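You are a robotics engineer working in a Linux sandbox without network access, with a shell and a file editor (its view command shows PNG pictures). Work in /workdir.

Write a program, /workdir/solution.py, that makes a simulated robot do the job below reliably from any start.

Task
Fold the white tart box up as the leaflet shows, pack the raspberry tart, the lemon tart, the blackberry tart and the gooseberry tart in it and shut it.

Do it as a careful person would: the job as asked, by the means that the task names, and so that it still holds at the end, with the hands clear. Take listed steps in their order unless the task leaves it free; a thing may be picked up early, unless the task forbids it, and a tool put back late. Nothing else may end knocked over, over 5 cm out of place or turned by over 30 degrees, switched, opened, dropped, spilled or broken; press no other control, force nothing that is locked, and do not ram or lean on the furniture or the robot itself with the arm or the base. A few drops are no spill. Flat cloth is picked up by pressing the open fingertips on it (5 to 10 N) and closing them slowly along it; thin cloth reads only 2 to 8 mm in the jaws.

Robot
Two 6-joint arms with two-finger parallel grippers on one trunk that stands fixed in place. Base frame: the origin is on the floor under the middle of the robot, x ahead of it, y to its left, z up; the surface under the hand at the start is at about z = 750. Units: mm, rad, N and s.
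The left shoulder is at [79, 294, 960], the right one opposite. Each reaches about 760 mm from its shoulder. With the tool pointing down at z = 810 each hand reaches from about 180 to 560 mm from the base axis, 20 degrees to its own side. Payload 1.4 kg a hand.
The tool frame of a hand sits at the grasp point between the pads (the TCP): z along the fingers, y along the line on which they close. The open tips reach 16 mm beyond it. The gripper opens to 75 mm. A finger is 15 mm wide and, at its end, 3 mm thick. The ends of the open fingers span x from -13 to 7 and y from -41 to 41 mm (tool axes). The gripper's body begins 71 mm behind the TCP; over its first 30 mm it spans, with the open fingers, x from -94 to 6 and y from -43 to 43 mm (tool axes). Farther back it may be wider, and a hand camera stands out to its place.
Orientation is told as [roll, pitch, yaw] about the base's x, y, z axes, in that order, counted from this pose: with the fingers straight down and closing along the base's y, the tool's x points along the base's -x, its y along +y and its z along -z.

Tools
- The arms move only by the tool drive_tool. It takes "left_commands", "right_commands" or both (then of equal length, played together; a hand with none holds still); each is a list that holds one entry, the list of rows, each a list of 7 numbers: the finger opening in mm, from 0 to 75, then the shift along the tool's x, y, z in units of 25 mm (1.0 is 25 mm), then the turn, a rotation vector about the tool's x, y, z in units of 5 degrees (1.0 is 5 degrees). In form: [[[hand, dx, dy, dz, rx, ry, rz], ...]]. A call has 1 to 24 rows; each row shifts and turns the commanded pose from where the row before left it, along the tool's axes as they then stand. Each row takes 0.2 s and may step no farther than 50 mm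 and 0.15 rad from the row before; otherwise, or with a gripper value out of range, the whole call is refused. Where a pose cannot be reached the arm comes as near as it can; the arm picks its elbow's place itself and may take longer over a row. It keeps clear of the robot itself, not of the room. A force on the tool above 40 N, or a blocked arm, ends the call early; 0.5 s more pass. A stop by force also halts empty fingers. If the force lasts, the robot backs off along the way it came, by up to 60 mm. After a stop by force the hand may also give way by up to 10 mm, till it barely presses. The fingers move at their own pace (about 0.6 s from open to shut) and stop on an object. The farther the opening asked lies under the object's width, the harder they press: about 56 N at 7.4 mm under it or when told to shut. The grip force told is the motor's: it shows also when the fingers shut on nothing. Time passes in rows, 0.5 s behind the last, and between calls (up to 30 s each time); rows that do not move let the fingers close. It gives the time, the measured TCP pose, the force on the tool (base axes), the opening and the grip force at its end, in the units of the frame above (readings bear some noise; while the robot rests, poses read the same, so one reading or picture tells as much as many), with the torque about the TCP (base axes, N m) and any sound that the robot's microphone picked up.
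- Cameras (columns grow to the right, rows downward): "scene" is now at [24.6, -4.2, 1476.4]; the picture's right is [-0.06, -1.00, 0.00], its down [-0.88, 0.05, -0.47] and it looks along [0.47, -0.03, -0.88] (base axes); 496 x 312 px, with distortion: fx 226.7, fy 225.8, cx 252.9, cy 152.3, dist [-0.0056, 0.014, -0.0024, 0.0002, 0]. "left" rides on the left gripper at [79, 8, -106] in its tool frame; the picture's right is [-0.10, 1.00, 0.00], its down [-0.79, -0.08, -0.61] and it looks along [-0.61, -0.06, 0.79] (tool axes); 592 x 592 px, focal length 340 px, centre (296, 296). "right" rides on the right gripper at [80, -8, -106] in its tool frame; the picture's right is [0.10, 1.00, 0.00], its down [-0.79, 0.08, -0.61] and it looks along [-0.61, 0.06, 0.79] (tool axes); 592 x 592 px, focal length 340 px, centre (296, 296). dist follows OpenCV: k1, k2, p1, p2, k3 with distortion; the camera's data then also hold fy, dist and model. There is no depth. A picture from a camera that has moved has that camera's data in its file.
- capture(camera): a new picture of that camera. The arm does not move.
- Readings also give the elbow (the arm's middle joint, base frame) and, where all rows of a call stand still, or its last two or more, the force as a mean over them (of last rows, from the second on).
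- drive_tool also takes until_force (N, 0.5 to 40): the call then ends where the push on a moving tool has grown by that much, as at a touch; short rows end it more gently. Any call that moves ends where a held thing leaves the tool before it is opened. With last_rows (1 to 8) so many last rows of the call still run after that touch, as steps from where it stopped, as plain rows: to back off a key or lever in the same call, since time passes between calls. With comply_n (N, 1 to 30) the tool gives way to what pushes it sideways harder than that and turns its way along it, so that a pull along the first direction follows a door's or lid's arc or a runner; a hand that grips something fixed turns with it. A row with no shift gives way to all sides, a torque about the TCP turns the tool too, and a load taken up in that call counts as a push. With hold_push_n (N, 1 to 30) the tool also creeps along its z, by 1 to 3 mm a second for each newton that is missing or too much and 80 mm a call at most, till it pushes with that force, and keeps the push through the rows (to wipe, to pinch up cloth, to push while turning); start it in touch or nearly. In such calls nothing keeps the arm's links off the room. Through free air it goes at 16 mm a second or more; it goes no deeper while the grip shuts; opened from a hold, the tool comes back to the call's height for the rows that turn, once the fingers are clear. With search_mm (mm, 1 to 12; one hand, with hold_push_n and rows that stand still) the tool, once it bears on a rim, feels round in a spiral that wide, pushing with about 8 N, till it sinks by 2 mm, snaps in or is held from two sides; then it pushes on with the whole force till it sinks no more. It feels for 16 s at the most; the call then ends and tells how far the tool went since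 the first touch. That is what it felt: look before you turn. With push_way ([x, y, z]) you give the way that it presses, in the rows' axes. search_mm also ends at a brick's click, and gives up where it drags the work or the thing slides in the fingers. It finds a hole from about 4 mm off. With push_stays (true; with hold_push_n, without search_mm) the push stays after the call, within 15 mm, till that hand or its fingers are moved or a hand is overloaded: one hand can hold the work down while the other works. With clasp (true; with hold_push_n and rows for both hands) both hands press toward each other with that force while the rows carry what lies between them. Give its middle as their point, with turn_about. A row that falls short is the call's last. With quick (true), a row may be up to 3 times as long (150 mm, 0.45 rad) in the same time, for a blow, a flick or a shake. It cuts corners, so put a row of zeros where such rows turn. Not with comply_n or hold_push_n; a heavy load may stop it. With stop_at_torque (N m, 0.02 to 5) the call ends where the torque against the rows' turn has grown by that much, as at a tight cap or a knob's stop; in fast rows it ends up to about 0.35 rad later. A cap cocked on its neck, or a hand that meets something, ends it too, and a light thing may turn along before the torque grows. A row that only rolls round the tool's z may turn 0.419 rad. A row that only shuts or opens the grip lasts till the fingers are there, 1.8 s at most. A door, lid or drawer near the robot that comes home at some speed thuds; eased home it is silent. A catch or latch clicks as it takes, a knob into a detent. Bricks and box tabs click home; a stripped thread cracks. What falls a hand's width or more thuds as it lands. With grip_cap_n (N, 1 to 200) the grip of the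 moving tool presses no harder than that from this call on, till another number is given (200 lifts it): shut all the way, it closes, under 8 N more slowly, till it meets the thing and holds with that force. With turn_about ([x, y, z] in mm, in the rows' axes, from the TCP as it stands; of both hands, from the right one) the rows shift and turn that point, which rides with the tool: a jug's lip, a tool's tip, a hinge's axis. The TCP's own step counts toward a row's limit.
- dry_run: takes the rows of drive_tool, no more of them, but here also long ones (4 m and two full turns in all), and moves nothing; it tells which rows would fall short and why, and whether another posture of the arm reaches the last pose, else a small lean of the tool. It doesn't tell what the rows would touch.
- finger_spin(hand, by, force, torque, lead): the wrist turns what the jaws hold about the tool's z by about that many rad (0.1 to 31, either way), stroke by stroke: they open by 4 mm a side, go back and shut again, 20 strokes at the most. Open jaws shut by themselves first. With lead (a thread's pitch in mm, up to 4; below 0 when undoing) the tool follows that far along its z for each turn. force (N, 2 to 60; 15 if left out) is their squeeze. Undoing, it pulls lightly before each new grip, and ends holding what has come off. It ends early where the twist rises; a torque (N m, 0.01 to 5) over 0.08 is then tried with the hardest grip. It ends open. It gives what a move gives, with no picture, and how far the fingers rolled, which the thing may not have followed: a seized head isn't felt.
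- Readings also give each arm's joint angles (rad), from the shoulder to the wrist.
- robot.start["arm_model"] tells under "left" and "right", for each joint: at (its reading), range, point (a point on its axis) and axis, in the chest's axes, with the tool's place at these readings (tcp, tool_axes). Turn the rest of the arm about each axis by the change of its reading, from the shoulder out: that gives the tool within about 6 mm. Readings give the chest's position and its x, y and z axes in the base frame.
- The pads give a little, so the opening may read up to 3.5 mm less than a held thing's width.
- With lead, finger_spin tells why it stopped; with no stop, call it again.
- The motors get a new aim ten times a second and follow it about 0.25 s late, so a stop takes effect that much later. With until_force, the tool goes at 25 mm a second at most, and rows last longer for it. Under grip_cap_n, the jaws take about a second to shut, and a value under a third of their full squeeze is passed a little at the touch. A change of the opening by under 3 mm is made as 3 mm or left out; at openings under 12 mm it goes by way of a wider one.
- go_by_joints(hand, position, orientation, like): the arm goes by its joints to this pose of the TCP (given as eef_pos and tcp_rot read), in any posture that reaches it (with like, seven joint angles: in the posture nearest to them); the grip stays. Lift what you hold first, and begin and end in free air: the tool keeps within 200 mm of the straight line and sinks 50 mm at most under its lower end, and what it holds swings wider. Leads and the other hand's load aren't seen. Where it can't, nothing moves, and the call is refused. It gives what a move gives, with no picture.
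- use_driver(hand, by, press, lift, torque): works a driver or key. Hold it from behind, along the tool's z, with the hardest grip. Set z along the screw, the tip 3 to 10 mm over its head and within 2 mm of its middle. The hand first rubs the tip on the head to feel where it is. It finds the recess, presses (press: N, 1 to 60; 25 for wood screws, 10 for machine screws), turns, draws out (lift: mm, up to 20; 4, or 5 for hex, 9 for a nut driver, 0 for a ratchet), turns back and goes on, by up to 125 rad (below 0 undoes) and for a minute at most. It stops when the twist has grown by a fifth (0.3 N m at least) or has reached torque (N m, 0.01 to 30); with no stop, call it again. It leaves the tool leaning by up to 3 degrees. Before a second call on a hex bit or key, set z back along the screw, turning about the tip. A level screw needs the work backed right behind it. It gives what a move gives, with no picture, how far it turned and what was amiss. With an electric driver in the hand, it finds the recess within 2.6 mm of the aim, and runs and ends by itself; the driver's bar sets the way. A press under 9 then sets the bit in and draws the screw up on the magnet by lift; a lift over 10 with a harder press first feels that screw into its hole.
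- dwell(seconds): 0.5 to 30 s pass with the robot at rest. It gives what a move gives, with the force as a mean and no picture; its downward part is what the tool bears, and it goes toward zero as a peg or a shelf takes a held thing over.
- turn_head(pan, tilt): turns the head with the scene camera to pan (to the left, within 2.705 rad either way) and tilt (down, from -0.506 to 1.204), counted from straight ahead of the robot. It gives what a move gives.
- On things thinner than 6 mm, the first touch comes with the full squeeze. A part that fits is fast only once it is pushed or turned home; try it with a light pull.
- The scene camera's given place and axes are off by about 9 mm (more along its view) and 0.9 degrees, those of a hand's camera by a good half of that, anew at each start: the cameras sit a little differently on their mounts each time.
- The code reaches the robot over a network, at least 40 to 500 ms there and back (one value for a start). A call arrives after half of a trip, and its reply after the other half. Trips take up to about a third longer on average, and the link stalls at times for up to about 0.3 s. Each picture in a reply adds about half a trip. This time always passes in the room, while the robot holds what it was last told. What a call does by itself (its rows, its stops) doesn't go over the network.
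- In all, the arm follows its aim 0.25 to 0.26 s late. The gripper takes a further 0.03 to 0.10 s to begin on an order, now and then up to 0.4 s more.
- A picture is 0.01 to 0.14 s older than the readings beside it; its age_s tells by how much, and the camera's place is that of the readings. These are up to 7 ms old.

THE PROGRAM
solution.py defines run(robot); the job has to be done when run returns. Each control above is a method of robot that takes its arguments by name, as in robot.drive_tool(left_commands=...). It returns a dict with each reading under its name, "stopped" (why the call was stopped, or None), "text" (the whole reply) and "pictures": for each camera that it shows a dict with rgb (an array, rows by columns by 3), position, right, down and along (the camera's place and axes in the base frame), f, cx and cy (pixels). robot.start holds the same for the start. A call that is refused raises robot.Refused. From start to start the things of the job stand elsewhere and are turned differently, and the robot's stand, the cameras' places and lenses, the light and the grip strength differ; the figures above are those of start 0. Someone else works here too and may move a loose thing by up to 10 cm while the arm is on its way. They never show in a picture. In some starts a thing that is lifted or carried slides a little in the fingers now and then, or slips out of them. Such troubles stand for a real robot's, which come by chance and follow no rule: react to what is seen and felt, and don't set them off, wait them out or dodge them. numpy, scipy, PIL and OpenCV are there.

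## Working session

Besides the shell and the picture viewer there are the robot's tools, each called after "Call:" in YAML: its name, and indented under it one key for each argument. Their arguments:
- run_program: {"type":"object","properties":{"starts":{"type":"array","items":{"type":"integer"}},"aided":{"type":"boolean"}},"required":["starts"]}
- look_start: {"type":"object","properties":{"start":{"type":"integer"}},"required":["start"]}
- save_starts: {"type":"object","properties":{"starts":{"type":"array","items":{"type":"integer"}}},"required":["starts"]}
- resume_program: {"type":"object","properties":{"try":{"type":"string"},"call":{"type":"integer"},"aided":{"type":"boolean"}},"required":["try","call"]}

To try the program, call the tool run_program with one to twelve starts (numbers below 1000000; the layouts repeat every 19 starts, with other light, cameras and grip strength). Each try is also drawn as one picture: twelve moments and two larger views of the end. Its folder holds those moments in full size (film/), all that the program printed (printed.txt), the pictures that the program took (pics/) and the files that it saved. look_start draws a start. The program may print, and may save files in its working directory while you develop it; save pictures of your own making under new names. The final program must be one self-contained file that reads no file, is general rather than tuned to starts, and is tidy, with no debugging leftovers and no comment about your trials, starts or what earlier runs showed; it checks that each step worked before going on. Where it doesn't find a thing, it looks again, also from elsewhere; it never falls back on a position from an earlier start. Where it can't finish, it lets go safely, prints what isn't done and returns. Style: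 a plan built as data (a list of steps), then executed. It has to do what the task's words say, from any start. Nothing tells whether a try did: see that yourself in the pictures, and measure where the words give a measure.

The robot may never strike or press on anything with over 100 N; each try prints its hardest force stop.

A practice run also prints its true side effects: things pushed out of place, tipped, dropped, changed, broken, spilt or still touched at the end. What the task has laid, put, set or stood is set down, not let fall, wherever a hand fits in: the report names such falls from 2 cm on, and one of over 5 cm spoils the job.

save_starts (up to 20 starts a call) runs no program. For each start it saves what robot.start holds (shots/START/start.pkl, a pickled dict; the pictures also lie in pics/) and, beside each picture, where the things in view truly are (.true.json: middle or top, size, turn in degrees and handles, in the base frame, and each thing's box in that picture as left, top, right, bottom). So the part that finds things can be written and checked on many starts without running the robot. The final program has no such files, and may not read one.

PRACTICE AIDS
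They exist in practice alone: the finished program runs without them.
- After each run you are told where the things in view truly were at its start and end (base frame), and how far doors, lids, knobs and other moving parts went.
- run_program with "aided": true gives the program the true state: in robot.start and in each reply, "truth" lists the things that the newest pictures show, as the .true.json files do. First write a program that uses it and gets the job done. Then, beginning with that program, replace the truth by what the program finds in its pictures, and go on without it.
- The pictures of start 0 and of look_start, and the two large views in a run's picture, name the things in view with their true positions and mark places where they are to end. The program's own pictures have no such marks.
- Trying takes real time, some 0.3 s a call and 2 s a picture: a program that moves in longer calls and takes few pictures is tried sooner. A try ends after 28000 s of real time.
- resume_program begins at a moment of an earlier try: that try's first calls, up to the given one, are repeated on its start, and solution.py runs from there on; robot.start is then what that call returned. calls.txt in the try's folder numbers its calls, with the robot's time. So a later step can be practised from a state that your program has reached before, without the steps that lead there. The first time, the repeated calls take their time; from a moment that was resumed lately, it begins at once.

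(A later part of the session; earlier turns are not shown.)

```bash
cd /workdir; cat fin/3_vision.py fin/4_room.py
```

```text
# ---------------------------------------------------------------- seeing


def project(points, pose, focal, centre):
    local = (points - pose[0]) @ pose[1]
    return local[..., :2] / np.maximum(local[..., 2:], 1e-3) * focal + centre


class View:
    """A picture without distortion, its camera's pose and how unsure that is (rad, mm)."""

    def __init__(self, picture):
        self.focal = float(picture["f"])
        self.centre = np.array([picture["cx"], picture["cy"]], float)
        self.rgb = np.ascontiguousarray(picture["rgb"])
        if "dist" in picture:
            lens = np.array([[self.focal, 0, self.centre[0]], [0, picture["fy"], self.centre[1]], [0, 0, 1]])
            plain = np.array([[self.focal, 0, self.centre[0]], [0, self.focal, self.centre[1]], [0, 0, 1]])
            self.rgb = cv2.undistort(self.rgb, lens, np.array(picture["dist"], float), None, plain)
        axes = np.array([picture["right"], picture["down"], picture["along"]]).T
        self.pose, self.spread = (np.array(picture["position"], float), orthonormal(axes)), np.repeat([0.02, 5.0], 3)
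        self.size = np.array(self.rgb.shape[1::-1])
        light = np.log(cv2.GaussianBlur(self.rgb.astype(np.float32), (0, 0), 0.7) + 10)
        # Green and blue against red: these tell the card from the wood also in shadows.
        self.tint = light[..., 1:] - light[..., :1]
        bright = light.max(2)
        self.dark = cv2.dilate((bright < np.percentile(bright, 75) - 1.0).astype(np.uint8), np.ones((3, 3), np.uint8)) > 0
        self.hidden, self.backed = np.zeros(self.rgb.shape[:2], bool), np.ones(self.rgb.shape[:2], bool)
        self.tone, self.wood, self.white = None, np.array([-0.22, -0.6]), np.array([-0.08, -0.2])

    def project(self, points, pose=None):
        return project(points, pose or self.pose, self.focal, self.centre)

    def at(self, image, pixels):
        """An image's values at these pixels, or at the nearest ones in it."""
        columns, rows = np.moveaxis(np.clip(pixels + 0.5, 0, self.size - 1).astype(int), -1, 0)
        return image[rows, columns]

    def shows(self, points, pose=None, border=4):
        """Whether points lie in the picture and not behind the robot."""
        pixels = self.project(points, pose)
        return ((pixels > border) & (pixels < self.size - 1 - border)).all(-1) & ~self.at(self.hidden, pixels)

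    def hide(self, balls):
        """Marks what these balls cover."""
        mask, depths = self.hidden.astype(np.uint8), (balls[:, :3] - self.pose[0]) @ self.pose[1][:, 2]
        for pixel, depth, radius in zip(self.project(balls[:, :3]), depths, balls[:, 3]):
            if depth > radius + 5:
                stretch = np.hypot(1, np.linalg.norm(pixel - self.centre) / self.focal)
                if stretch < 3:
                    size = int(self.focal * radius * stretch / np.sqrt(depth ** 2 - radius ** 2)) + 1
                    cv2.circle(mask, (int(pixel[0]), int(pixel[1])), size, 1, -1)
        self.hidden = mask > 0

    def back(self, is_wood):
        """Finds the pixels with bare table behind them."""
        pixels = np.stack(np.meshgrid(*(np.arange(3.5, count, 8) for count in self.size)), -1)
        rays = np.dstack([(pixels - self.centre) / self.focal, np.ones(pixels.shape[:2])]) @ self.pose[1].T
        wood = is_wood(self.pose[0] + rays * (TABLE - self.pose[0][2]) / np.minimum(rays[..., 2:], -1e-3))
        self.backed = cv2.resize(wood.astype(np.uint8), tuple(self.size), interpolation=cv2.INTER_NEAREST) > 0

    def grade(self, is_wood, usual=None):
        """Sets the tone: 0 for wood, 1 for card. Where one of them hardly shows, the camera's usual tints serve."""
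        self.back(is_wood)
        tints = self.tint[self.backed & ~self.hidden & ~self.dark & (self.tint[..., 1] > -1.1)]
        if len(tints) > 500:
            level = np.percentile(tints[:, 1], [8, 97]).mean()
            self.wood, self.white = (np.median(tints[side * (tints[:, 1] - level) >= 0], 0) for side in (-1, 1))
        if usual is not None and (len(tints) <= 500 or np.abs([self.wood, self.white] - usual).max() > 0.12):
            self.wood, self.white = usual
        self.tone = (self.tint[..., 1] - self.wood[1]) / max(self.white[1] - self.wood[1], 0.15)

    def silhouette(self, box, shape, pose=None):
        """The pixels that the card covers."""
        position, rotation = pose or self.pose
        mask = np.zeros(self.hidden.shape, np.uint8)
        for faces in shape.solids():
            corners = [corner for face in faces for corner in in_front(box.world(face), position, rotation[:, 2])]
            if len(corners) > 2:
                pixels = np.round(self.project(np.array(corners), pose) * 4).astype(np.int32)
                cv2.fillConvexPoly(mask, cv2.convexHull(pixels), 1, shift=2)
        return mask > 0


def in_front(polygon, position, along):
    """The part of a polygon that lies before a camera."""
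    depth = (polygon - position) @ along - 15
    kept = []
    for i in range(len(polygon)):
        if depth[i - 1] * depth[i] < 0:
            kept.append(polygon[i] + (polygon[i - 1] - polygon[i]) * depth[i] / (depth[i] - depth[i - 1]))
        if depth[i] >= 0:
            kept.append(polygon[i])
    return kept


class Outline:
    """Those edge samples of the card that a camera sees against the background."""

    def __init__(self, view, pose, box, shape, skip=()):
        points, out, normals = shape.edges()

        def pixels_of(shift):
            return view.project(box.world(points + shift), pose)

        pixels = pixels_of(0)
        tangent = pixels_of(np.cross(out, normals)) - pixels
        length = np.linalg.norm(tangent, axis=1) + 1e-9
        across = np.c_[-tangent[:, 1], tangent[:, 0]] / length[:, None]
        across *= np.sign(((pixels_of(out) - pixels) * across).sum(1))[:, None]
        points = points + normals * np.sign(((pixels_of(normals) - pixels) * across).sum(1))[:, None] * CARD / 2
        pixels, covered = pixels_of(0), view.silhouette(box, shape, pose)
        depth = (box.world(points) - pose[0]) @ pose[1][:, 2]
        seen = view.shows(box.world(points), pose, 8) & (depth > 30) & ~np.isin(OWNERS, list(skip))
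        covered |= view.dark
        seen &= ~view.at(covered, pixels + 2 * across) & ~view.at(covered, pixels + 4 * across)
        self.points, self.pixels, self.across, self.owners = points[seen], pixels[seen], across[seen], OWNERS[seen]
        self.scale, self.weight = view.focal / depth[seen], np.minimum(length[seen], 1.0)
        self.backed = view.at(view.backed, self.pixels + 3 * self.across)
        self.weight *= np.where(self.backed, 1.0, 0.3)

    def nearest_steps(self, view, reach):
        """The strongest step from card to wood within reach (pixels) of each sample, and a weight for it."""
        offsets = np.arange(-reach - 1.5, reach + 1.51, 0.25)
        line = self.pixels[:, None] + self.across[:, None] * offsets[None, :, None]
        profile = np.maximum(map_coordinates(view.tone, [line[..., 1], line[..., 0]], order=1, mode="nearest"), -0.15)
        steps = profile[:, :-12] - profile[:, 12:]
        best, height = steps.argmax(1), steps.max(1)
        inner = profile[np.arange(len(best)), best]
        weight = np.clip(height / 0.45, 0, 1) * (height > 0.12) * (inner > 0.25) * (best > 0) * (best < steps.shape[1] - 1)
        return self.pixels + self.across * offsets[6:-6][best][:, None], weight


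class Fit:
    """The card's place and folds and the cameras' poses, fitted to the card's edges in some pictures.

    slack tells how unsure the place is (mm, mm, degrees), loose how unsure the named creases are (degrees).
    """

    def __init__(self, views, box, shape, slack, loose, skip=()):
        self.views, self.poses, self.box, self.shape = views, [view.pose for view in views], box, shape
        self.loose, self.skip, self.first = list(loose), skip, np.r_[box.values, [shape[name] for name in loose]]
        self.prior = np.concatenate([slack, list(loose.values())] + [view.spread for view in views]) ** -2.0
        self.shares, self.lengths = np.zeros(len(views)), np.zeros(len(views))
        self.covariance = np.diag(1 / self.prior)

    def departure(self, change):
        """How far all unknowns have come from their first guesses."""
        own = np.r_[self.box.values, np.array([self.shape[name] for name in self.loose]) + change] - self.first
        return np.concatenate([own] + [np.r_[rotvec(rotation @ view.pose[1].T), position - view.pose[0]]
                                       for view, (position, rotation) in zip(self.views, self.poses)])

    def motions(self, outline):
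        """How each loose crease moves each sample."""
        motions = np.zeros(outline.points.shape + (len(self.loose),))
        for k, name in enumerate(self.loose):
            motions[..., k] = self.shape.motion(name, outline.points, outline.owners)
        return motions

    def misses(self, i, outline, found, motions, change):
        """How far a picture's samples lie from the steps found for them, and how the unknowns move them."""
        view, (position, rotation), count = self.views[i], self.poses[i], len(self.first)
        points = self.box.world(outline.points + motions @ change)
        local, across = (points - position) @ rotation, outline.across
        pull = np.c_[across, -(across * local[:, :2]).sum(1) / local[:, 2]] * view.focal / local[:, 2:] @ rotation.T
        jac = np.zeros((len(points), len(self.prior)))
        jac[:, :2], jac[:, 2] = pull[:, :2], np.radians(np.cross(points - self.box.origin, pull)[:, 2])
        jac[:, 3:count] = np.einsum("ni,nik->nk", pull @ self.box.rotation, motions)
        jac[:, count + 6 * i:count + 6 * i + 6] = np.c_[np.cross(pull, points - position), -pull]
        return ((view.project(points, self.poses[i]) - found) * across).sum(1), jac

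    def refine(self, *reaches):
        """Draws the outlines onto the edges within ever smaller reaches (mm)."""
        for reach in reaches:
            matches, change = [], np.zeros(len(self.loose))
            for i, view in enumerate(self.views):
                outline = Outline(view, self.poses[i], self.box, self.shape, self.skip)
                self.shares[i] = self.lengths[i] = 0
                if len(outline.points) >= 10:
                    pixels = max(2.5, round(reach * np.median(outline.scale)))
                    matches.append((i, outline, *outline.nearest_steps(view, pixels), pixels, self.motions(outline)))
            for _ in range(3):
                information, slope = np.diag(self.prior), self.prior * self.departure(change)
                for i, outline, found, weight, pixels, motions in matches:
                    miss, jac = self.misses(i, outline, found, motions, change)
                    trust = weight * outline.weight / (1 + (miss / max(pixels / 4, 0.8, outline.scale.mean() * 0.7)) ** 2) / 4
                    information, slope = information + jac.T @ (jac * trust[:, None]), slope + jac.T @ (trust * miss)
                    hits = (np.abs(miss) < 1.0 + outline.scale) & (weight > 0)
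                    self.lengths[i] = 4.0 * hits.sum()
                    self.shares[i] = hits.sum() / max((hits | outline.backed).sum(), 20)
                self.covariance = np.linalg.inv(information)
                step = -self.covariance @ slope
                self.box, change = Frame(*(self.box.values + step[:3])), change + step[3:len(self.first)]
                self.poses = [(position + part[3:], turn(part[:3]) @ rotation)
                              for (position, rotation), part in zip(self.poses, step[len(self.first):].reshape(-1, 6))]
            self.shape = self.shape.but({name: self.shape[name] + more for name, more in zip(self.loose, change)})
        return self

    def foresee(self):
        """How unsure the place (mm) and the creases (degrees) would stay if the first picture were taken."""
        outline = Outline(self.views[0], self.poses[0], self.box, self.shape)
        jac = self.misses(0, outline, outline.pixels, self.motions(outline), np.zeros(len(self.loose)))[1]
        information = np.diag(self.prior) + jac.T @ (jac * (outline.weight * outline.backed)[:, None]) / 16
        return np.sqrt(np.diag(np.linalg.inv(information))[:len(self.first)])

    def scan(self, name, angles):
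        """Sets a crease to that one of these angles at which the card covers most card and least wood."""
        total = np.zeros(len(angles))
        for view, pose in zip(self.views, self.poses):
            votes = np.clip((view.tone - 0.35) * 5, -1, 1) * ~(view.hidden | view.dark)
            votes = np.where(view.backed, votes, np.minimum(votes, 0))
            area = (np.linalg.norm(self.box.world(self.shape.point(name, PANELS[name].hinge)) - pose[0]) / view.focal) ** 2
            for k, angle in enumerate(angles):
                total[k] += area * votes[view.silhouette(self.box, self.shape.but({name: angle}), pose)].sum()
        best = angles[(total - 4 * np.abs(angles - self.shape[name])).argmax()]
        self.shape, self.first[3 + self.loose.index(name)] = self.shape.but({name: best}), best


def spread_of(reach, step):
    return np.arange(-round(reach / step), round(reach / step) + 1) * step


def align(view, box, shape, reach, swing, skip=()):
    """Fits the card in one picture when it may have slid by reach (mm) and turned by swing (degrees)."""
    slack, outline = [reach, reach, swing], Outline(view, view.pose, box, shape, skip)
    if len(outline.points) < 10:
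        return Fit([view], box, shape, slack, {}, skip)
    scale = np.percentile(outline.scale, 75)
    step = max(min(reach / 8, 14), 2 / scale)
    some = slice(None, None, len(outline.points) // 100 + 1)
    outward = np.c_[outline.across, np.zeros(len(outline.across))] @ view.pose[1].T @ box.rotation
    outward *= (0.8 * step * scale / outline.scale)[:, None]
    pairs = np.array([outline.points - outward, outline.points + outward])[:, some]
    pivot = np.average(outline.points, 0, outline.scale ** 2) * [1, 1, 0]
    smooth = cv2.GaussianBlur(np.clip(view.tone, 0.2, 0.7), (0, 0), 0.4 * step * scale)
    smooth[view.hidden] = smooth[[0, -1]] = smooth[:, [0, -1]] = np.nan
    shifts = np.array([(x, y, 0) for x, y in product(spread_of(reach, step), repeat=2)])
    places, scores = [], []
    for yaw in box.values[2] + spread_of(swing, step / 2.8):
        origins = box.world(pivot) + shifts - about(EZ, yaw) @ pivot
        inner, outer = view.at(smooth, view.project((pairs @ about(EZ, yaw).T)[:, None] + origins[:, None]))
        scores.append(np.nan_to_num(inner - outer) @ outline.weight[some])
        places.append(np.c_[origins[:, :2], np.full(len(origins), yaw)])
    places, scores, fits = np.concatenate(places), np.concatenate(scores), []
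    while len(fits) < 4 and not (fits and reach < 50 and fits[-1].shares[0] > 0.85):
        best = places[scores.argmax()]
        scores[np.linalg.norm((places - best) * [1, 1, 2.8], axis=1) < 2.5 * step] = -np.inf
        fits.append(Fit([view], box, shape, slack, {}, skip))
        fits[-1].box = Frame(*best)
        fits[-1].refine(2 * step, 1.2 * step, 0.7 * step, 2, 2)
    return max(fits, key=lambda fit: fit.shares[0] * np.sqrt(fit.lengths[0]))


def locate(views, box, shape, reach, swing, unsure):
    """Fits the card in several pictures; unsure gives the range of angles for creases that may be anywhere."""
    skip = {kin for name in unsure for kin in family(name)}
    views = sorted(views, key=lambda view: -Outline(view, view.pose, box, shape, skip).backed.sum())
    aligned = []
    for view in views:
        guess = (aligned[0].box, shape, 18, 4) if aligned else (box, shape, reach, swing)
        fit = align(view, *guess, skip)
        if fit.shares[0] > 0.5 and fit.lengths[0] > (60 if aligned else 150):
            aligned.append(fit)
    if not aligned:
        raise Trouble("the box is not where it should be")
    loose = {name: 2.0 for name in PANELS if shape[name] != 0} | dict.fromkeys(unsure, 8.0)
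    fit = Fit([one.views[0] for one in aligned], box, shape, [reach, reach, swing], loose)
    fit.box = aligned[0].box
    fit.poses = [(fit.box.world(one.box.local(one.poses[0][0])), fit.box.rotation @ one.box.rotation.T @ one.poses[0][1])
                 for one in aligned]
    for name, (low, high) in unsure.items():
        fit.scan(name, np.arange(low, high + 1, 4.0))
    return fit.refine(7, 5, 3, 2, 2)


def find_finger_tips(pictures):
    """The pixels of the two open finger tips, from pictures with changing backgrounds."""
    value = np.median([cv2.GaussianBlur(rgb.max(2).astype(np.float32), (0, 0), 0.6) for rgb in pictures], 0)
    tips = []
    for left in (140, 330):
        window = cv2.resize(value[210:330, left:left + 120], None, fx=4, fy=4, interpolation=cv2.INTER_LINEAR)
        level = (np.percentile(window, 4) + np.percentile(window, 70)) / 2
        _, labels = cv2.connectedComponents((window < level).astype(np.uint8))
        lowest = labels[-1][labels[-1] > 0]
        if not len(lowest):
            return None
        rows, columns = np.nonzero(labels == np.bincount(lowest).argmax())
        if rows.min() < 8:
            return None
        tips.append([left + (columns[rows <= rows.min() + 10].mean() - 1.5) / 4, 210 + (rows.min() - 2) / 4])
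    return np.array(tips)
def plan_grid(centre, reach, step, height):
    """A square of level points; the first index goes along x."""
    span = spread_of(reach, step)
    x, y = np.meshgrid(centre[0] + span, centre[1] + span, indexing="ij")
    return np.dstack([x, y, np.full(x.shape, float(height))])


def opened(mask, size):
    return cv2.morphologyEx(mask.astype(np.uint8), cv2.MORPH_OPEN, np.ones((size, size), np.uint8)) > 0


def best_run(votes, inside):
    """The ends of that stretch round an index whose votes sum highest."""
    total = np.r_[0, np.cumsum(votes)]
    return total[:inside].argmin(), inside + total[inside:].argmax()


class Room:
    """A map of the table top and of what stands on it besides the box."""

    STEP = 5.0
    GROUND = plan_grid((400, -100), 750, STEP, TABLE)

    def __init__(self, view, box, shape):
        pixels, seen = view.project(self.GROUND), view.shows(self.GROUND, border=8)
        card = view.at(cv2.dilate(view.silhouette(box, shape).astype(np.uint8), np.ones((7, 7), np.uint8)), pixels) > 0
        green, blue = np.moveaxis(view.at(view.tint, pixels) - view.wood, -1, 0)
        contrast = view.white - view.wood
        plain = (np.abs(green - blue * contrast[0] / contrast[1]) < 0.1) & (blue > -0.45) & ~view.at(view.dark, pixels)
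        wood = opened(seen & plain & (cv2.medianBlur(blue, 5) < 0.42 * contrast[1]), 4)
        votes = np.select([~seen | card, wood, plain], [0.05, 1.0, -0.25], -1.0)
        row, column = self.cells(box.origin)
        right, left = best_run(votes[row - 20:row + 60].sum(0), column)
        front = best_run(votes[:, right:left].sum(1), row)[0]
        table = np.zeros(wood.shape, bool)
        table[front:, right:left] = True
        self.depth = (distance_transform_edt(table) - distance_transform_edt(~table)) * self.STEP
        self.things = opened(seen & ~wood & ~card & (self.depth > 15), 6)
        self.bare, self.obstacles = table & ~self.things & (self.GROUND[..., 0] < 800), []

    def sort_things(self, sheet):
        """Takes what lies about the baking sheet's middle as low and all else as tall; gives that middle anew."""
        for _ in range(4):
            low = self.things & (np.linalg.norm(self.GROUND[..., :2] - sheet[:2], axis=-1) < 150)
            sheet = self.GROUND[low].mean(0) if low.any() else sheet
        self.obstacles = [(distance_transform_edt(~part) * self.STEP, TABLE + height)
                          for part, height in ((low, 25), (self.things & ~low, 280)) if part.any()]
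        return sheet

    def cells(self, points):
        cells = (points[..., :2] - self.GROUND[0, 0, :2]) / self.STEP + 0.5
        return tuple(np.moveaxis(np.clip(cells, 0, len(self.GROUND) - 1).astype(int), -1, 0))

    def is_wood(self, points):
        return self.bare[self.cells(points)]

    def gap(self, balls):
        """How far balls are from the things on the table."""
        gaps, cells = np.full(balls.shape[:-1], 200.0), self.cells(balls)
        for chart, top in self.obstacles:
            gaps = np.minimum(gaps, np.hypot(chart[cells], np.maximum(balls[..., 2] - top, 0)) - balls[..., 3])
        return gaps.min(-1)


TART_RADIUS, TART_HEIGHT = 26.5, 19.0
# How much less green and blue than red each filling has, against the white card.
FILLINGS = {"raspberry": (-1.0, -1.4), "lemon": (-0.17, -0.8), "blackberry": (-0.5, -0.3), "gooseberry": (0.06, -0.95)}


def colour_miss(tint, name):
    """How far a tint is from a filling's, which may be paled by a gleam."""
    own = np.array(FILLINGS[name])
    return np.linalg.norm(tint - own * np.clip(tint @ own / (own @ own), 0.45, 1.5), axis=-1)


def find_discs(view, centre, reach, height, allowed):
    """Round coloured spots of a tart's size at this height, the clearest first, as (score, middle, tint)."""
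    step = 2.0 if reach < 150 else 3.0
    points = plan_grid(centre, reach + 40, step, height)
    columns, rows = np.moveaxis(view.project(points).astype(np.float32), -1, 0)
    tint, seen = cv2.remap(view.tint, columns, rows, cv2.INTER_LINEAR) - view.white, view.shows(points) * 1.0
    radius = np.linalg.norm(plan_grid((0, 0), 40, step, 0), axis=-1)

    def mean(image, inner, outer):
        ring = (inner <= radius) & (radius <= outer)
        return cv2.filter2D(image, -1, ring / ring.sum(), borderType=cv2.BORDER_REPLICATE)

    def seen_mean(image, inner, outer):
        return mean(image * seen, inner, outer) / np.maximum(mean(seen, inner, outer), 0.3)

    filling = np.dstack([seen_mean(tint[..., k], 0, 16) for k in (0, 1)])
    colour = np.minimum(np.linalg.norm(tint, axis=-1), 0.7)
    score = (seen_mean(colour, 0, 24) - seen_mean(colour, 30, 38)) * (mean(seen, 0, 24) > 0.85)
    score *= allowed(points) & (np.linalg.norm(points[..., :2] - centre[:2], axis=-1) < reach)
    discs = []
    while len(discs) < 6 and score.max() > 0.1:
        best = np.unravel_index(score.argmax(), score.shape)
        discs.append((score[best], points[best], filling[best]))
        score[np.linalg.norm(points - points[best], axis=-1) < 45] = 0
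    return discs


def name_tarts(discs, names):
    """Shares the names out among the spots by colour; gives each tart's middle."""
    def worth(disc, name):
        return min(disc[0], 0.3) - 0.7 * colour_miss(disc[2], name) if disc else 0.0

    best = max(permutations(discs + [None] * min(len(names), 2), len(names)), default=[],
               key=lambda chosen: sum(map(worth, chosen, names)))
    return {name: disc[1] for name, disc in zip(names, best) if disc}
```

```bash
cd /workdir; cat fin/5_arm.py fin/6_rig.py
```

```text
# ---------------------------------------------------------------- the arms


class Arm:
    """One arm: its command, and the errors between what its motors read and where it truly is."""

    # Joint offsets, sag of three joints per N m, turn and shift of the camera on its mount.
    PRIOR = np.r_[np.zeros(6), 0.0012, 0.0016, 0.0065, np.zeros(6)]
    SPREAD = np.r_[np.full(6, 0.035), 0.0007, 0.0007, 0.002, np.full(3, 0.007), np.full(3, 4.0)]
    TIP_CORNER = np.array([5.9, 1.7, 15.7])

    def __init__(self, start, hand):
        self.hand, self.chain, self.errors = hand, Chain(start, hand), self.PRIOR.copy()
        (position, rotation), (eye, axes) = read_pose(start, hand), View(start["pictures"][hand]).pose
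        self.mount = rotation.T @ (eye - position), rotation.T @ axes
        self.sightings, self.tips = [], None
        self.offset, self.cap, self.holding, self.in_step = np.zeros(3), 200, False, True
        self.take_over(start, start[hand + "_width"])

    def take_over(self, reply, width):
        """Goes on from where the hand is."""
        self.q = self.sent = self.joints(reply)
        self.lead, self.trim, self.goal = np.zeros(6), np.zeros(3), self.pose_at(self.q, width)

    def joints(self, reply):
        q = np.array(reply[self.hand + "_joint angles"])[Chain.JOINTS]
        exact = self.chain.inverse(*read_pose(reply, self.hand), q)
        return q if exact is None else exact

    def bend(self, weight, errors):
        return errors[:6] + np.r_[0, errors[6:9], 0, 0] * weight

    def true_pose(self, q):
        return self.chain.forward(q + self.bend(self.chain.weight(q), self.errors))[:2]

    def pose_at(self, q, width):
        position, rotation = self.true_pose(q)
        return Pose(WORLD.local(position + rotation @ TIP), rotation, width)

    def camera_on(self, position, rotation, errors):
        return position + rotation @ (self.mount[0] + errors[12:]), rotation @ self.mount[1] @ turn(errors[9:12])

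    def solve(self, pose, q=None):
        """The motor angles (near q) that truly put the finger tips at this pose, or None."""
        position = WORLD.world(pose.tip) - pose.rotation @ TIP
        first = self.chain.postures(position, pose.rotation) if q is None else q + self.errors[:6]
        true = self.chain.inverse(position, pose.rotation, first)
        return None if true is None else true - self.bend(self.chain.weight(true - self.errors[:6]), self.errors)

    def balls(self, q, width):
        """The hand, wrist and forearm (the last seven) as balls in the base frame, for one posture or many."""
        position, rotation, points, _ = self.chain.forward(q + self.errors[:6])
        hand = hand_balls(width)
        shares = np.linspace(0, 1, 7)[:, None]
        centres = np.concatenate([hand[:, :3] @ np.swapaxes(rotation, -1, -2) + position[..., None, :],
                                  points[..., 4:5, :], points[..., 3:5, :].mean(-2, keepdims=True),
                                  points[..., 2:3, :] * shares + points[..., 3:4, :] * (1 - shares)], -2)
        radii = np.broadcast_to(np.r_[hand[:, 3], np.full(9, 42.0)][:, None], centres.shape[:-1] + (1,))
        return np.concatenate([centres, radii], -1)

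    def cover(self, q, width):
        """Balls that cover all of the arm in a picture."""
        points = self.chain.forward(q + self.errors[:6])[2]
        links = np.r_[np.linspace(points[1], points[2], 8), np.linspace(points[2], points[3], 10)]
        return np.r_[self.balls(q, width) + [0, 0, 0, 9], np.c_[links, np.r_[np.full(8, 70), np.linspace(75, 52, 10)]]]

    def rows_for(self, poses):
        """For each pose of the base frame the row of drive_tool and the arm's state after it."""
        q, lead, sent, rows = self.q, self.lead, self.sent, []
        for pose in poses:
            before, q = q, self.solve(pose.but(shift=self.trim), q)
            if q is None:
                raise Trouble(f"the {self.hand} hand cannot reach far enough")
            lead = np.clip(lead + 2 * (q - before), -Chain.FRICTION, Chain.FRICTION)
            command = q + lead + self.chain.effort(q, pose.push) * (Chain.GIVE + Chain.HIDDEN_GIVE)
            command = np.clip(command, self.chain.limits[:, 0] + 0.035, self.chain.limits[:, 1] - 0.035)
            step = self.chain.step(sent, command)
            count = int(max(np.linalg.norm(step[:3]) / 46, np.linalg.norm(step[3:]) / 0.143)) + 1
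            for part in np.linspace(sent, command, count + 1)[1:]:
                row = np.r_[np.clip(pose.width, 0, 75), self.chain.step(sent, part) / np.repeat([25, np.radians(5)], 3)]
                rows.append((row.tolist(), (q, lead, part, pose)))
                sent = part
        return rows

    def add_sighting(self, q, fit):
        covariance = fit.covariance[3:, 3:] + np.diag(np.repeat([0.003, 0.8], 3) ** 2)
        whiten = np.linalg.inv(np.linalg.cholesky(covariance))
        self.sightings.append((q, self.chain.weight(q), fit.box, *fit.poses[0], whiten))

    def misfits(self, errors, box):
        """All sightings of the flat blank and of the finger tips against the model, in standard deviations."""
        parts = [(errors - self.PRIOR) / self.SPREAD]
        for q, weight, seen, eye, axes, whiten in self.sightings:
            position, rotation = self.camera_on(*self.chain.forward(q + self.bend(weight, errors))[:2], errors)
            rotation = seen.rotation @ box.rotation.T @ rotation
            parts.append(whiten @ np.r_[rotvec(rotation @ axes.T), seen.world(box.local(position)) - eye])
        if self.tips:
            lens, pixels, width = self.tips
            corners = np.array([(self.TIP_CORNER + EY * width / 2) * [1, side, 1] for side in (-1, 1)])
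            parts.append((project(corners, self.camera_on(np.zeros(3), np.eye(3), errors), *lens) - pixels).ravel())
        return np.concatenate(parts)


def fit_errors(arms, guess):
    """Fits both arms' errors and the blank's place to all sightings; gives that place."""
    spread = np.array([10.0, 10.0, 1.7])

    def misfits(x):
        parts = [arm.misfits(errors, Frame(*x[30:])) for arm, errors in zip(arms, x[:30].reshape(2, -1))]
        return np.concatenate(parts + [(x[30:] - guess.values) / spread])

    first = np.concatenate([arm.errors for arm in arms] + [guess.values])
    scale = np.r_[Arm.SPREAD, Arm.SPREAD, spread]
    x = least_squares(misfits, first, x_scale=scale, loss="soft_l1", f_scale=2.0, max_nfev=20).x
    for arm, errors in zip(arms, x[:30].reshape(2, -1)):
        arm.errors = errors
        arm.goal = arm.pose_at(arm.q, arm.goal.width)
    return Frame(*x[30:])


def body_gap(balls):
    """How far balls are from the robot's platform and from the arms' feet."""
    x, y, z, radius = np.moveaxis(balls, -1, 0)
    platform = np.hypot(np.maximum(x - 146, 0), np.maximum(z - 835, 0))
    foot = np.hypot(np.maximum(np.hypot(x - 60, np.abs(y) - 300) - 40, 0), np.maximum(z - 990, 0))
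    return (np.minimum(platform, foot) - radius).min(-1)
# ---------------------------------------------------------------- moving and looking

# One way to do something: the hand, what speaks against it, its poses in the box frame, and the details.
Option = namedtuple("Option", "hand cost poses detail", defaults=[None])
BULK = np.array([(79, 0, -112, 21), (-78, -28, -80, 17), (-78, 28, -80, 17), (-10, -28, -80, 17), (-10, 28, -80, 17),
                 (-44, 0, -112, 31), (-44, 0, -166, 42), (1, 0, 12, 4)], float)
PARKED = {hand: Pose((230, y, 180), attitude(0), 75) for hand, y in zip(HANDS, (400, -400))}
AT_EASE = 20.0


def fill(start, path, speed, spin):
    """The path with so many more poses that no row is longer than speed (mm) or spin (degrees)."""
    poses = []
    for pose in path:
        push = np.linalg.norm(pose.push - start.push)
        length = max((np.linalg.norm(pose.tip - start.tip) + push) / speed, push / 4,
                     np.degrees(np.linalg.norm(rotvec(start.rotation.T @ pose.rotation))) / spin)
        count = max(1, int(np.ceil(length - 1e-3)))
        poses += [start.toward(pose, (i + 1) / count) for i in range(count)]
        start = pose
    return poses


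def joint_path(postures):
    def count(a, b):
        return int(np.abs((b - a) * [1, 1, 1, 0.55, 0.55, 0.5]).max() / 0.06) + 2

    return np.concatenate([np.linspace(a, b, count(a, b))[1:] for a, b in zip(postures, postures[1:])])


class Rig:
    """Moves the hands in the box frame, and keeps track of the box."""

    def __init__(self, robot):
        self.robot, self.reply = robot, robot.start
        self.arms = {hand: Arm(robot.start, hand) for hand in HANDS}
        self.box, self.shape, self.room = Frame(400, -100, 0), Shape({}), None
        self.eye, self.last_views, self.tints, self.heard = None, {}, {}, ""
        self.sheet, self.tarts, self.packed = None, {}, {}

    def for_arm(self, hand, pose):
        """A pose of the box frame as the arm's model has to take it."""
        return pose.seen_from(WORLD, self.box).but(shift=-self.arms[hand].offset)

    def in_box(self, hand, pose):
        return pose.but(shift=self.arms[hand].offset).seen_from(self.box, WORLD)

    def goal(self, hand):
        return self.in_box(hand, self.arms[hand].goal)

    def width(self, hand):
        return self.reply[hand + "_width"]

    def joints(self, hand):
        """The joints' angles, less what the hand's push has bent them by."""
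        arm = self.arms[hand]
        q = arm.joints(self.reply)
        return q - arm.chain.effort(q, arm.goal.push) * Chain.HIDDEN_GIVE

    def where(self, hand):
        """The pose that the hand has got to."""
        return self.in_box(hand, self.arms[hand].pose_at(self.joints(hand), self.width(hand)))

    def call(self, control, **arguments):
        try:
            self.reply = getattr(self.robot, control)(**arguments)
        except self.robot.Refused as refusal:
            raise Trouble(f"{control} was refused: {refusal}") from refusal
        self.heard += " ".join(line for line in self.reply["text"].split("\n") if line.startswith("heard"))

    def pause(self, seconds):
        self.call("dwell", seconds=seconds)

    def go(self, hand, *path, speed=35.0, spin=6.5, rest=0, cap=None):
        """Takes a hand through poses; it rests for so many rows at the end. cap limits the grip from now on."""
        arm = self.arms[hand]
        poses = fill(arm.goal, [self.for_arm(hand, pose) for pose in path], speed, spin)
        rows = arm.rows_for(poses + poses[-1:] * rest)
        while rows:
            extra, arm.cap = ({}, arm.cap) if cap in (None, arm.cap) else ({"grip_cap_n": cap}, cap)
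            self.call("drive_tool", **{hand + "_commands": [[row for row, _ in rows[:24]]]}, **extra)
            stop, short = self.reply["stopped"], f"{hand} hand out of reach" in self.reply["text"]
            done = int(re.search(r"row (\d+)", stop)[1]) if stop and "row" in stop else min(len(rows), 24)
            (arm.q, arm.lead, arm.sent, arm.goal), rows = rows[done - 1][1], rows[done:]
            if stop or short:
                arm.take_over(self.reply, arm.goal.width)
                arm.in_step = False
                if short or arm.holding or "left the tool" not in stop:
                    raise Trouble(stop or f"the {hand} arm is in the robot's own way")
                rows = arm.rows_for([state[-1] for _, state in rows] or poses[-1:])
            if arm.holding and self.width(hand) < 0.8:
                raise Trouble(f"the {hand} hand has lost its hold")

    def settle(self, hand, axes=(1, 1, 0), within=1.5):
        """Shifts the command until the tips rest at their goal despite the joints' friction."""
        arm = self.arms[hand]
        for _ in range(2):
            miss = (self.goal(hand).tip - self.where(hand).tip) * axes
            if np.linalg.norm(miss) > within:
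                arm.trim = np.clip(arm.trim + 0.7 * self.box.rotation @ miss, -12, 12)
                self.go(hand, self.goal(hand))

    def clearance(self, hand, postures, width):
        """How clear the arm stays of everything on a way through these postures; its ends may come nearer."""
        other = self.arms[OTHER[hand]]
        balls = self.arms[hand].balls(postures, width)
        near = self.shape.gap(np.concatenate([self.box.local(balls[..., :3]), balls[..., 3:]], -1))
        near = np.minimum(near, self.room.gap(balls)) if self.room else near
        far = np.minimum(gap_between(balls, other.balls(other.q, other.goal.width)), body_gap(balls[:, :-7])) - 12
        steps = np.arange(len(postures))
        return (np.minimum(near, far) + np.maximum(0, 20 - 6 * np.minimum(steps, steps[::-1]))).min()

    def travel(self, hand, pose):
        """Takes a hand through free air, by the shortest of several ways that keeps clear of everything."""
        arm = self.arms[hand]
        if not arm.in_step:
            self.call("go_by_joints", hand=hand, position=list(self.reply[hand + "_eef_pos"]),
                      orientation=list(self.reply[hand + "_tcp_rot"]), like=list(self.reply[hand + "_joint angles"]))
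            arm.in_step = True
            arm.take_over(self.reply, arm.goal.width)
        last = arm.solve(self.for_arm(hand, pose))
        if last is None:
            raise Trouble(f"the {hand} hand cannot reach far enough")
        if np.abs(last - arm.q).max() > 0.5:
            arm.offset, arm.trim = np.zeros(3), np.zeros(3)

        def exits(end, q):
            raised = [arm.solve(end.back(back).but(shift=EZ * up), q)
                      for back, up in ((0, 40), (40, 0), (0, 90), (50, 50), (90, 0))]
            return [[q]] + [[q, high] for high in raised if high is not None and arm.chain.room(high) > 0.03]

        ways = []
        for out, home in product(exits(arm.goal, arm.q), exits(self.for_arm(hand, pose), last)):
            middles = [(out[-1] + home[-1]) / 2 - np.array([0, 0.8, 0.3, -1.1, 0, 0]) * rise for rise in (0.2, 0.45)]
            ways += [joint_path(out + middle + home[::-1])
                     for middle in [[]] + [[q] for q in middles if arm.chain.room(q) > 0.04]]
        best, widest = None, -np.inf
        for way in sorted(ways, key=len):
            gap = self.clearance(hand, way, max(arm.goal.width, pose.width))
            best, widest = (way, gap) if gap > widest + 1 else (best, widest)
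            if widest > 18:
                break
        self.note_gap(hand, widest)
        path = [self.in_box(hand, arm.pose_at(q, arm.goal.width if i < 2 else pose.width)) for i, q in enumerate(best)]
        self.go(hand, *path[:-1], pose, speed=42, spin=8)

    def note_gap(self, hand, gap):
        pass

    def park(self, *hands):
        for hand in hands:
            if np.linalg.norm(self.arms[hand].goal.tip - PARKED[hand].tip) > 15:
                self.travel(hand, PARKED[hand].seen_from(self.box, WORLD))

    def comfort(self, places, options, margin=15):
        """For each place of the box and each option, the least room (mm, or half degrees) left to the arm."""
        count = max(len(option.poses) for option in options)
        paths = [(option.poses + option.poses[-1:] * count)[:count] for option in options]
        tips = np.array([[pose.tip for pose in path] for path in paths])
        rotations = np.array([[pose.rotation for pose in path] for path in paths])
        result = np.empty((len(places), len(options)))
        for hand, arm in self.arms.items():
            own = np.array([option.hand == hand for option in options])
            for i, place in enumerate(places if own.any() else []):
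                rotation = place.rotation @ rotations[own]
                position = place.world(tips[own]) - rotation @ TIP
                balls = np.tile(BULK, position.shape[:2] + (1, 1))
                balls[..., :3] = position[..., None, :] + BULK[:, :3] @ np.swapaxes(rotation, -1, -2)
                room = 2 * np.degrees(arm.chain.room(arm.chain.postures(position, rotation) - arm.errors[:6]))
                result[i, own] = np.min([room, body_gap(balls) - 30, self.room.gap(balls) - margin], (0, 2))
        return result

    def worth(self, places, options):
        return np.minimum(self.comfort(places, options), AT_EASE) - [option.cost for option in options]

    def view(self, camera):
        """A new picture, with its camera where the calibration has it and the arms masked."""
        self.call("capture", camera=camera)
        view = View(self.reply["pictures"][camera])
        for hand, arm in self.arms.items():
            if hand == camera:
                view.pose = arm.camera_on(*arm.true_pose(self.joints(hand)), arm.errors)
                view.hide(arm.balls(self.joints(hand), self.width(hand))[:22] + [0, 0, 0, 1.5])
                view.hidden[450:] = True
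                self.last_views[hand] = copy(view)
        view.pose = self.eye if camera == "scene" and self.eye else view.pose
        for hand in set(HANDS) - {camera}:
            view.hide(self.arms[hand].cover(self.joints(hand), self.width(hand)))
        view.grade(self.room.is_wood if self.room else before_robot, self.tints.get(camera))
        return view

    def sight(self, hand, reach=25, swing=6, unsure=None):
        """Finds the box, and the unsure creases' angles, in a hand's picture; corrects the hand by it."""
        view, arm = self.view(hand), self.arms[hand]
        fit = locate([view], self.box, self.shape, reach, swing, unsure or {})
        tip = WORLD.world(arm.pose_at(self.joints(hand), 0).tip)
        arm.offset = fit.poses[0][0] + fit.poses[0][1] @ view.pose[1].T @ (tip - view.pose[0]) - tip
        self.box, self.shape = fit.box, fit.shape

    def glance(self, hand, reach=15, swing=4):
        """A sighting from nearby, where too little of the box may show."""
        with suppress(Trouble):
            self.sight(hand, reach, swing)

    def vantages(self, hand, creases):
        """Poses from which this hand's camera can measure the creases, the most telling first."""
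        target = np.mean([self.shape.point(name, PANELS[name].hinge) for name in creases] + [np.zeros(3)], 0)
        options = []
        for yaw, lean, far in product(range(0, 360, 30), (-15, 0, 20), (300, 380)):
            rotation = attitude(yaw, lean)
            pose = Pose(target - rotation @ (far * np.array([-0.72, 0, 0.69]) + [79, 0, -122]), rotation, 75)
            if self.shape.gap(pose.balls()) > 25:
                options.append(Option(hand, 0, [pose]))
        view, rated = copy(self.last_views[hand]), []
        view.dark, arm = view.hidden, self.arms[hand]
        for option, comfort in zip(options, self.comfort([self.box], options)[0]):
            if comfort > 8:
                pose = option.poses[0].seen_from(WORLD, self.box)
                view.pose = arm.camera_on(WORLD.world(pose.tip) - pose.rotation @ TIP, pose.rotation, arm.errors)
                view.back(self.room.is_wood)
                doubts = Fit([view], self.box, self.shape, [30, 30, 8], dict.fromkeys(creases, 10.0)).foresee()
                way = np.linalg.norm(pose.tip - arm.goal.tip)
                rated.append(Option(hand, doubts[2:].sum() + doubts[:2].sum() / 4 + way / 500, option.poses))
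        return rated

    def inspect(self, unsure, reach=45, swing=12):
        """Measures the box's place and creases from a good viewpoint; tries another if that shows too little."""
        options = sorted((option for hand in HANDS for option in self.vantages(hand, list(unsure))),
                         key=lambda option: option.cost)
        for hand, _, (pose,), _ in options[:1] + options[4:5]:
            self.park(OTHER[hand])
            self.travel(hand, pose)
            with suppress(Trouble):
                return self.sight(hand, reach, swing, unsure)
        self.survey(unsure)

    def survey(self, unsure=None, reach=140, swing=35):
        """Finds the box and maps the table with the head's camera, with both hands out of the way."""
        self.park(*HANDS)
        view = self.view("scene")
        fit = locate([view], self.box, self.shape, reach, swing, unsure or {})
        self.box, self.shape, self.room = fit.box, fit.shape, Room(view, fit.box, fit.shape)
        if self.sheet is not None:
            self.sheet = self.room.sort_things(self.sheet)
        return view


def before_robot(points):
    """A part of the room that is likely to be table."""
    return (np.abs(points[..., 0] - 440) < 120) & (np.abs(points[..., 1] + 180) < 280)
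```

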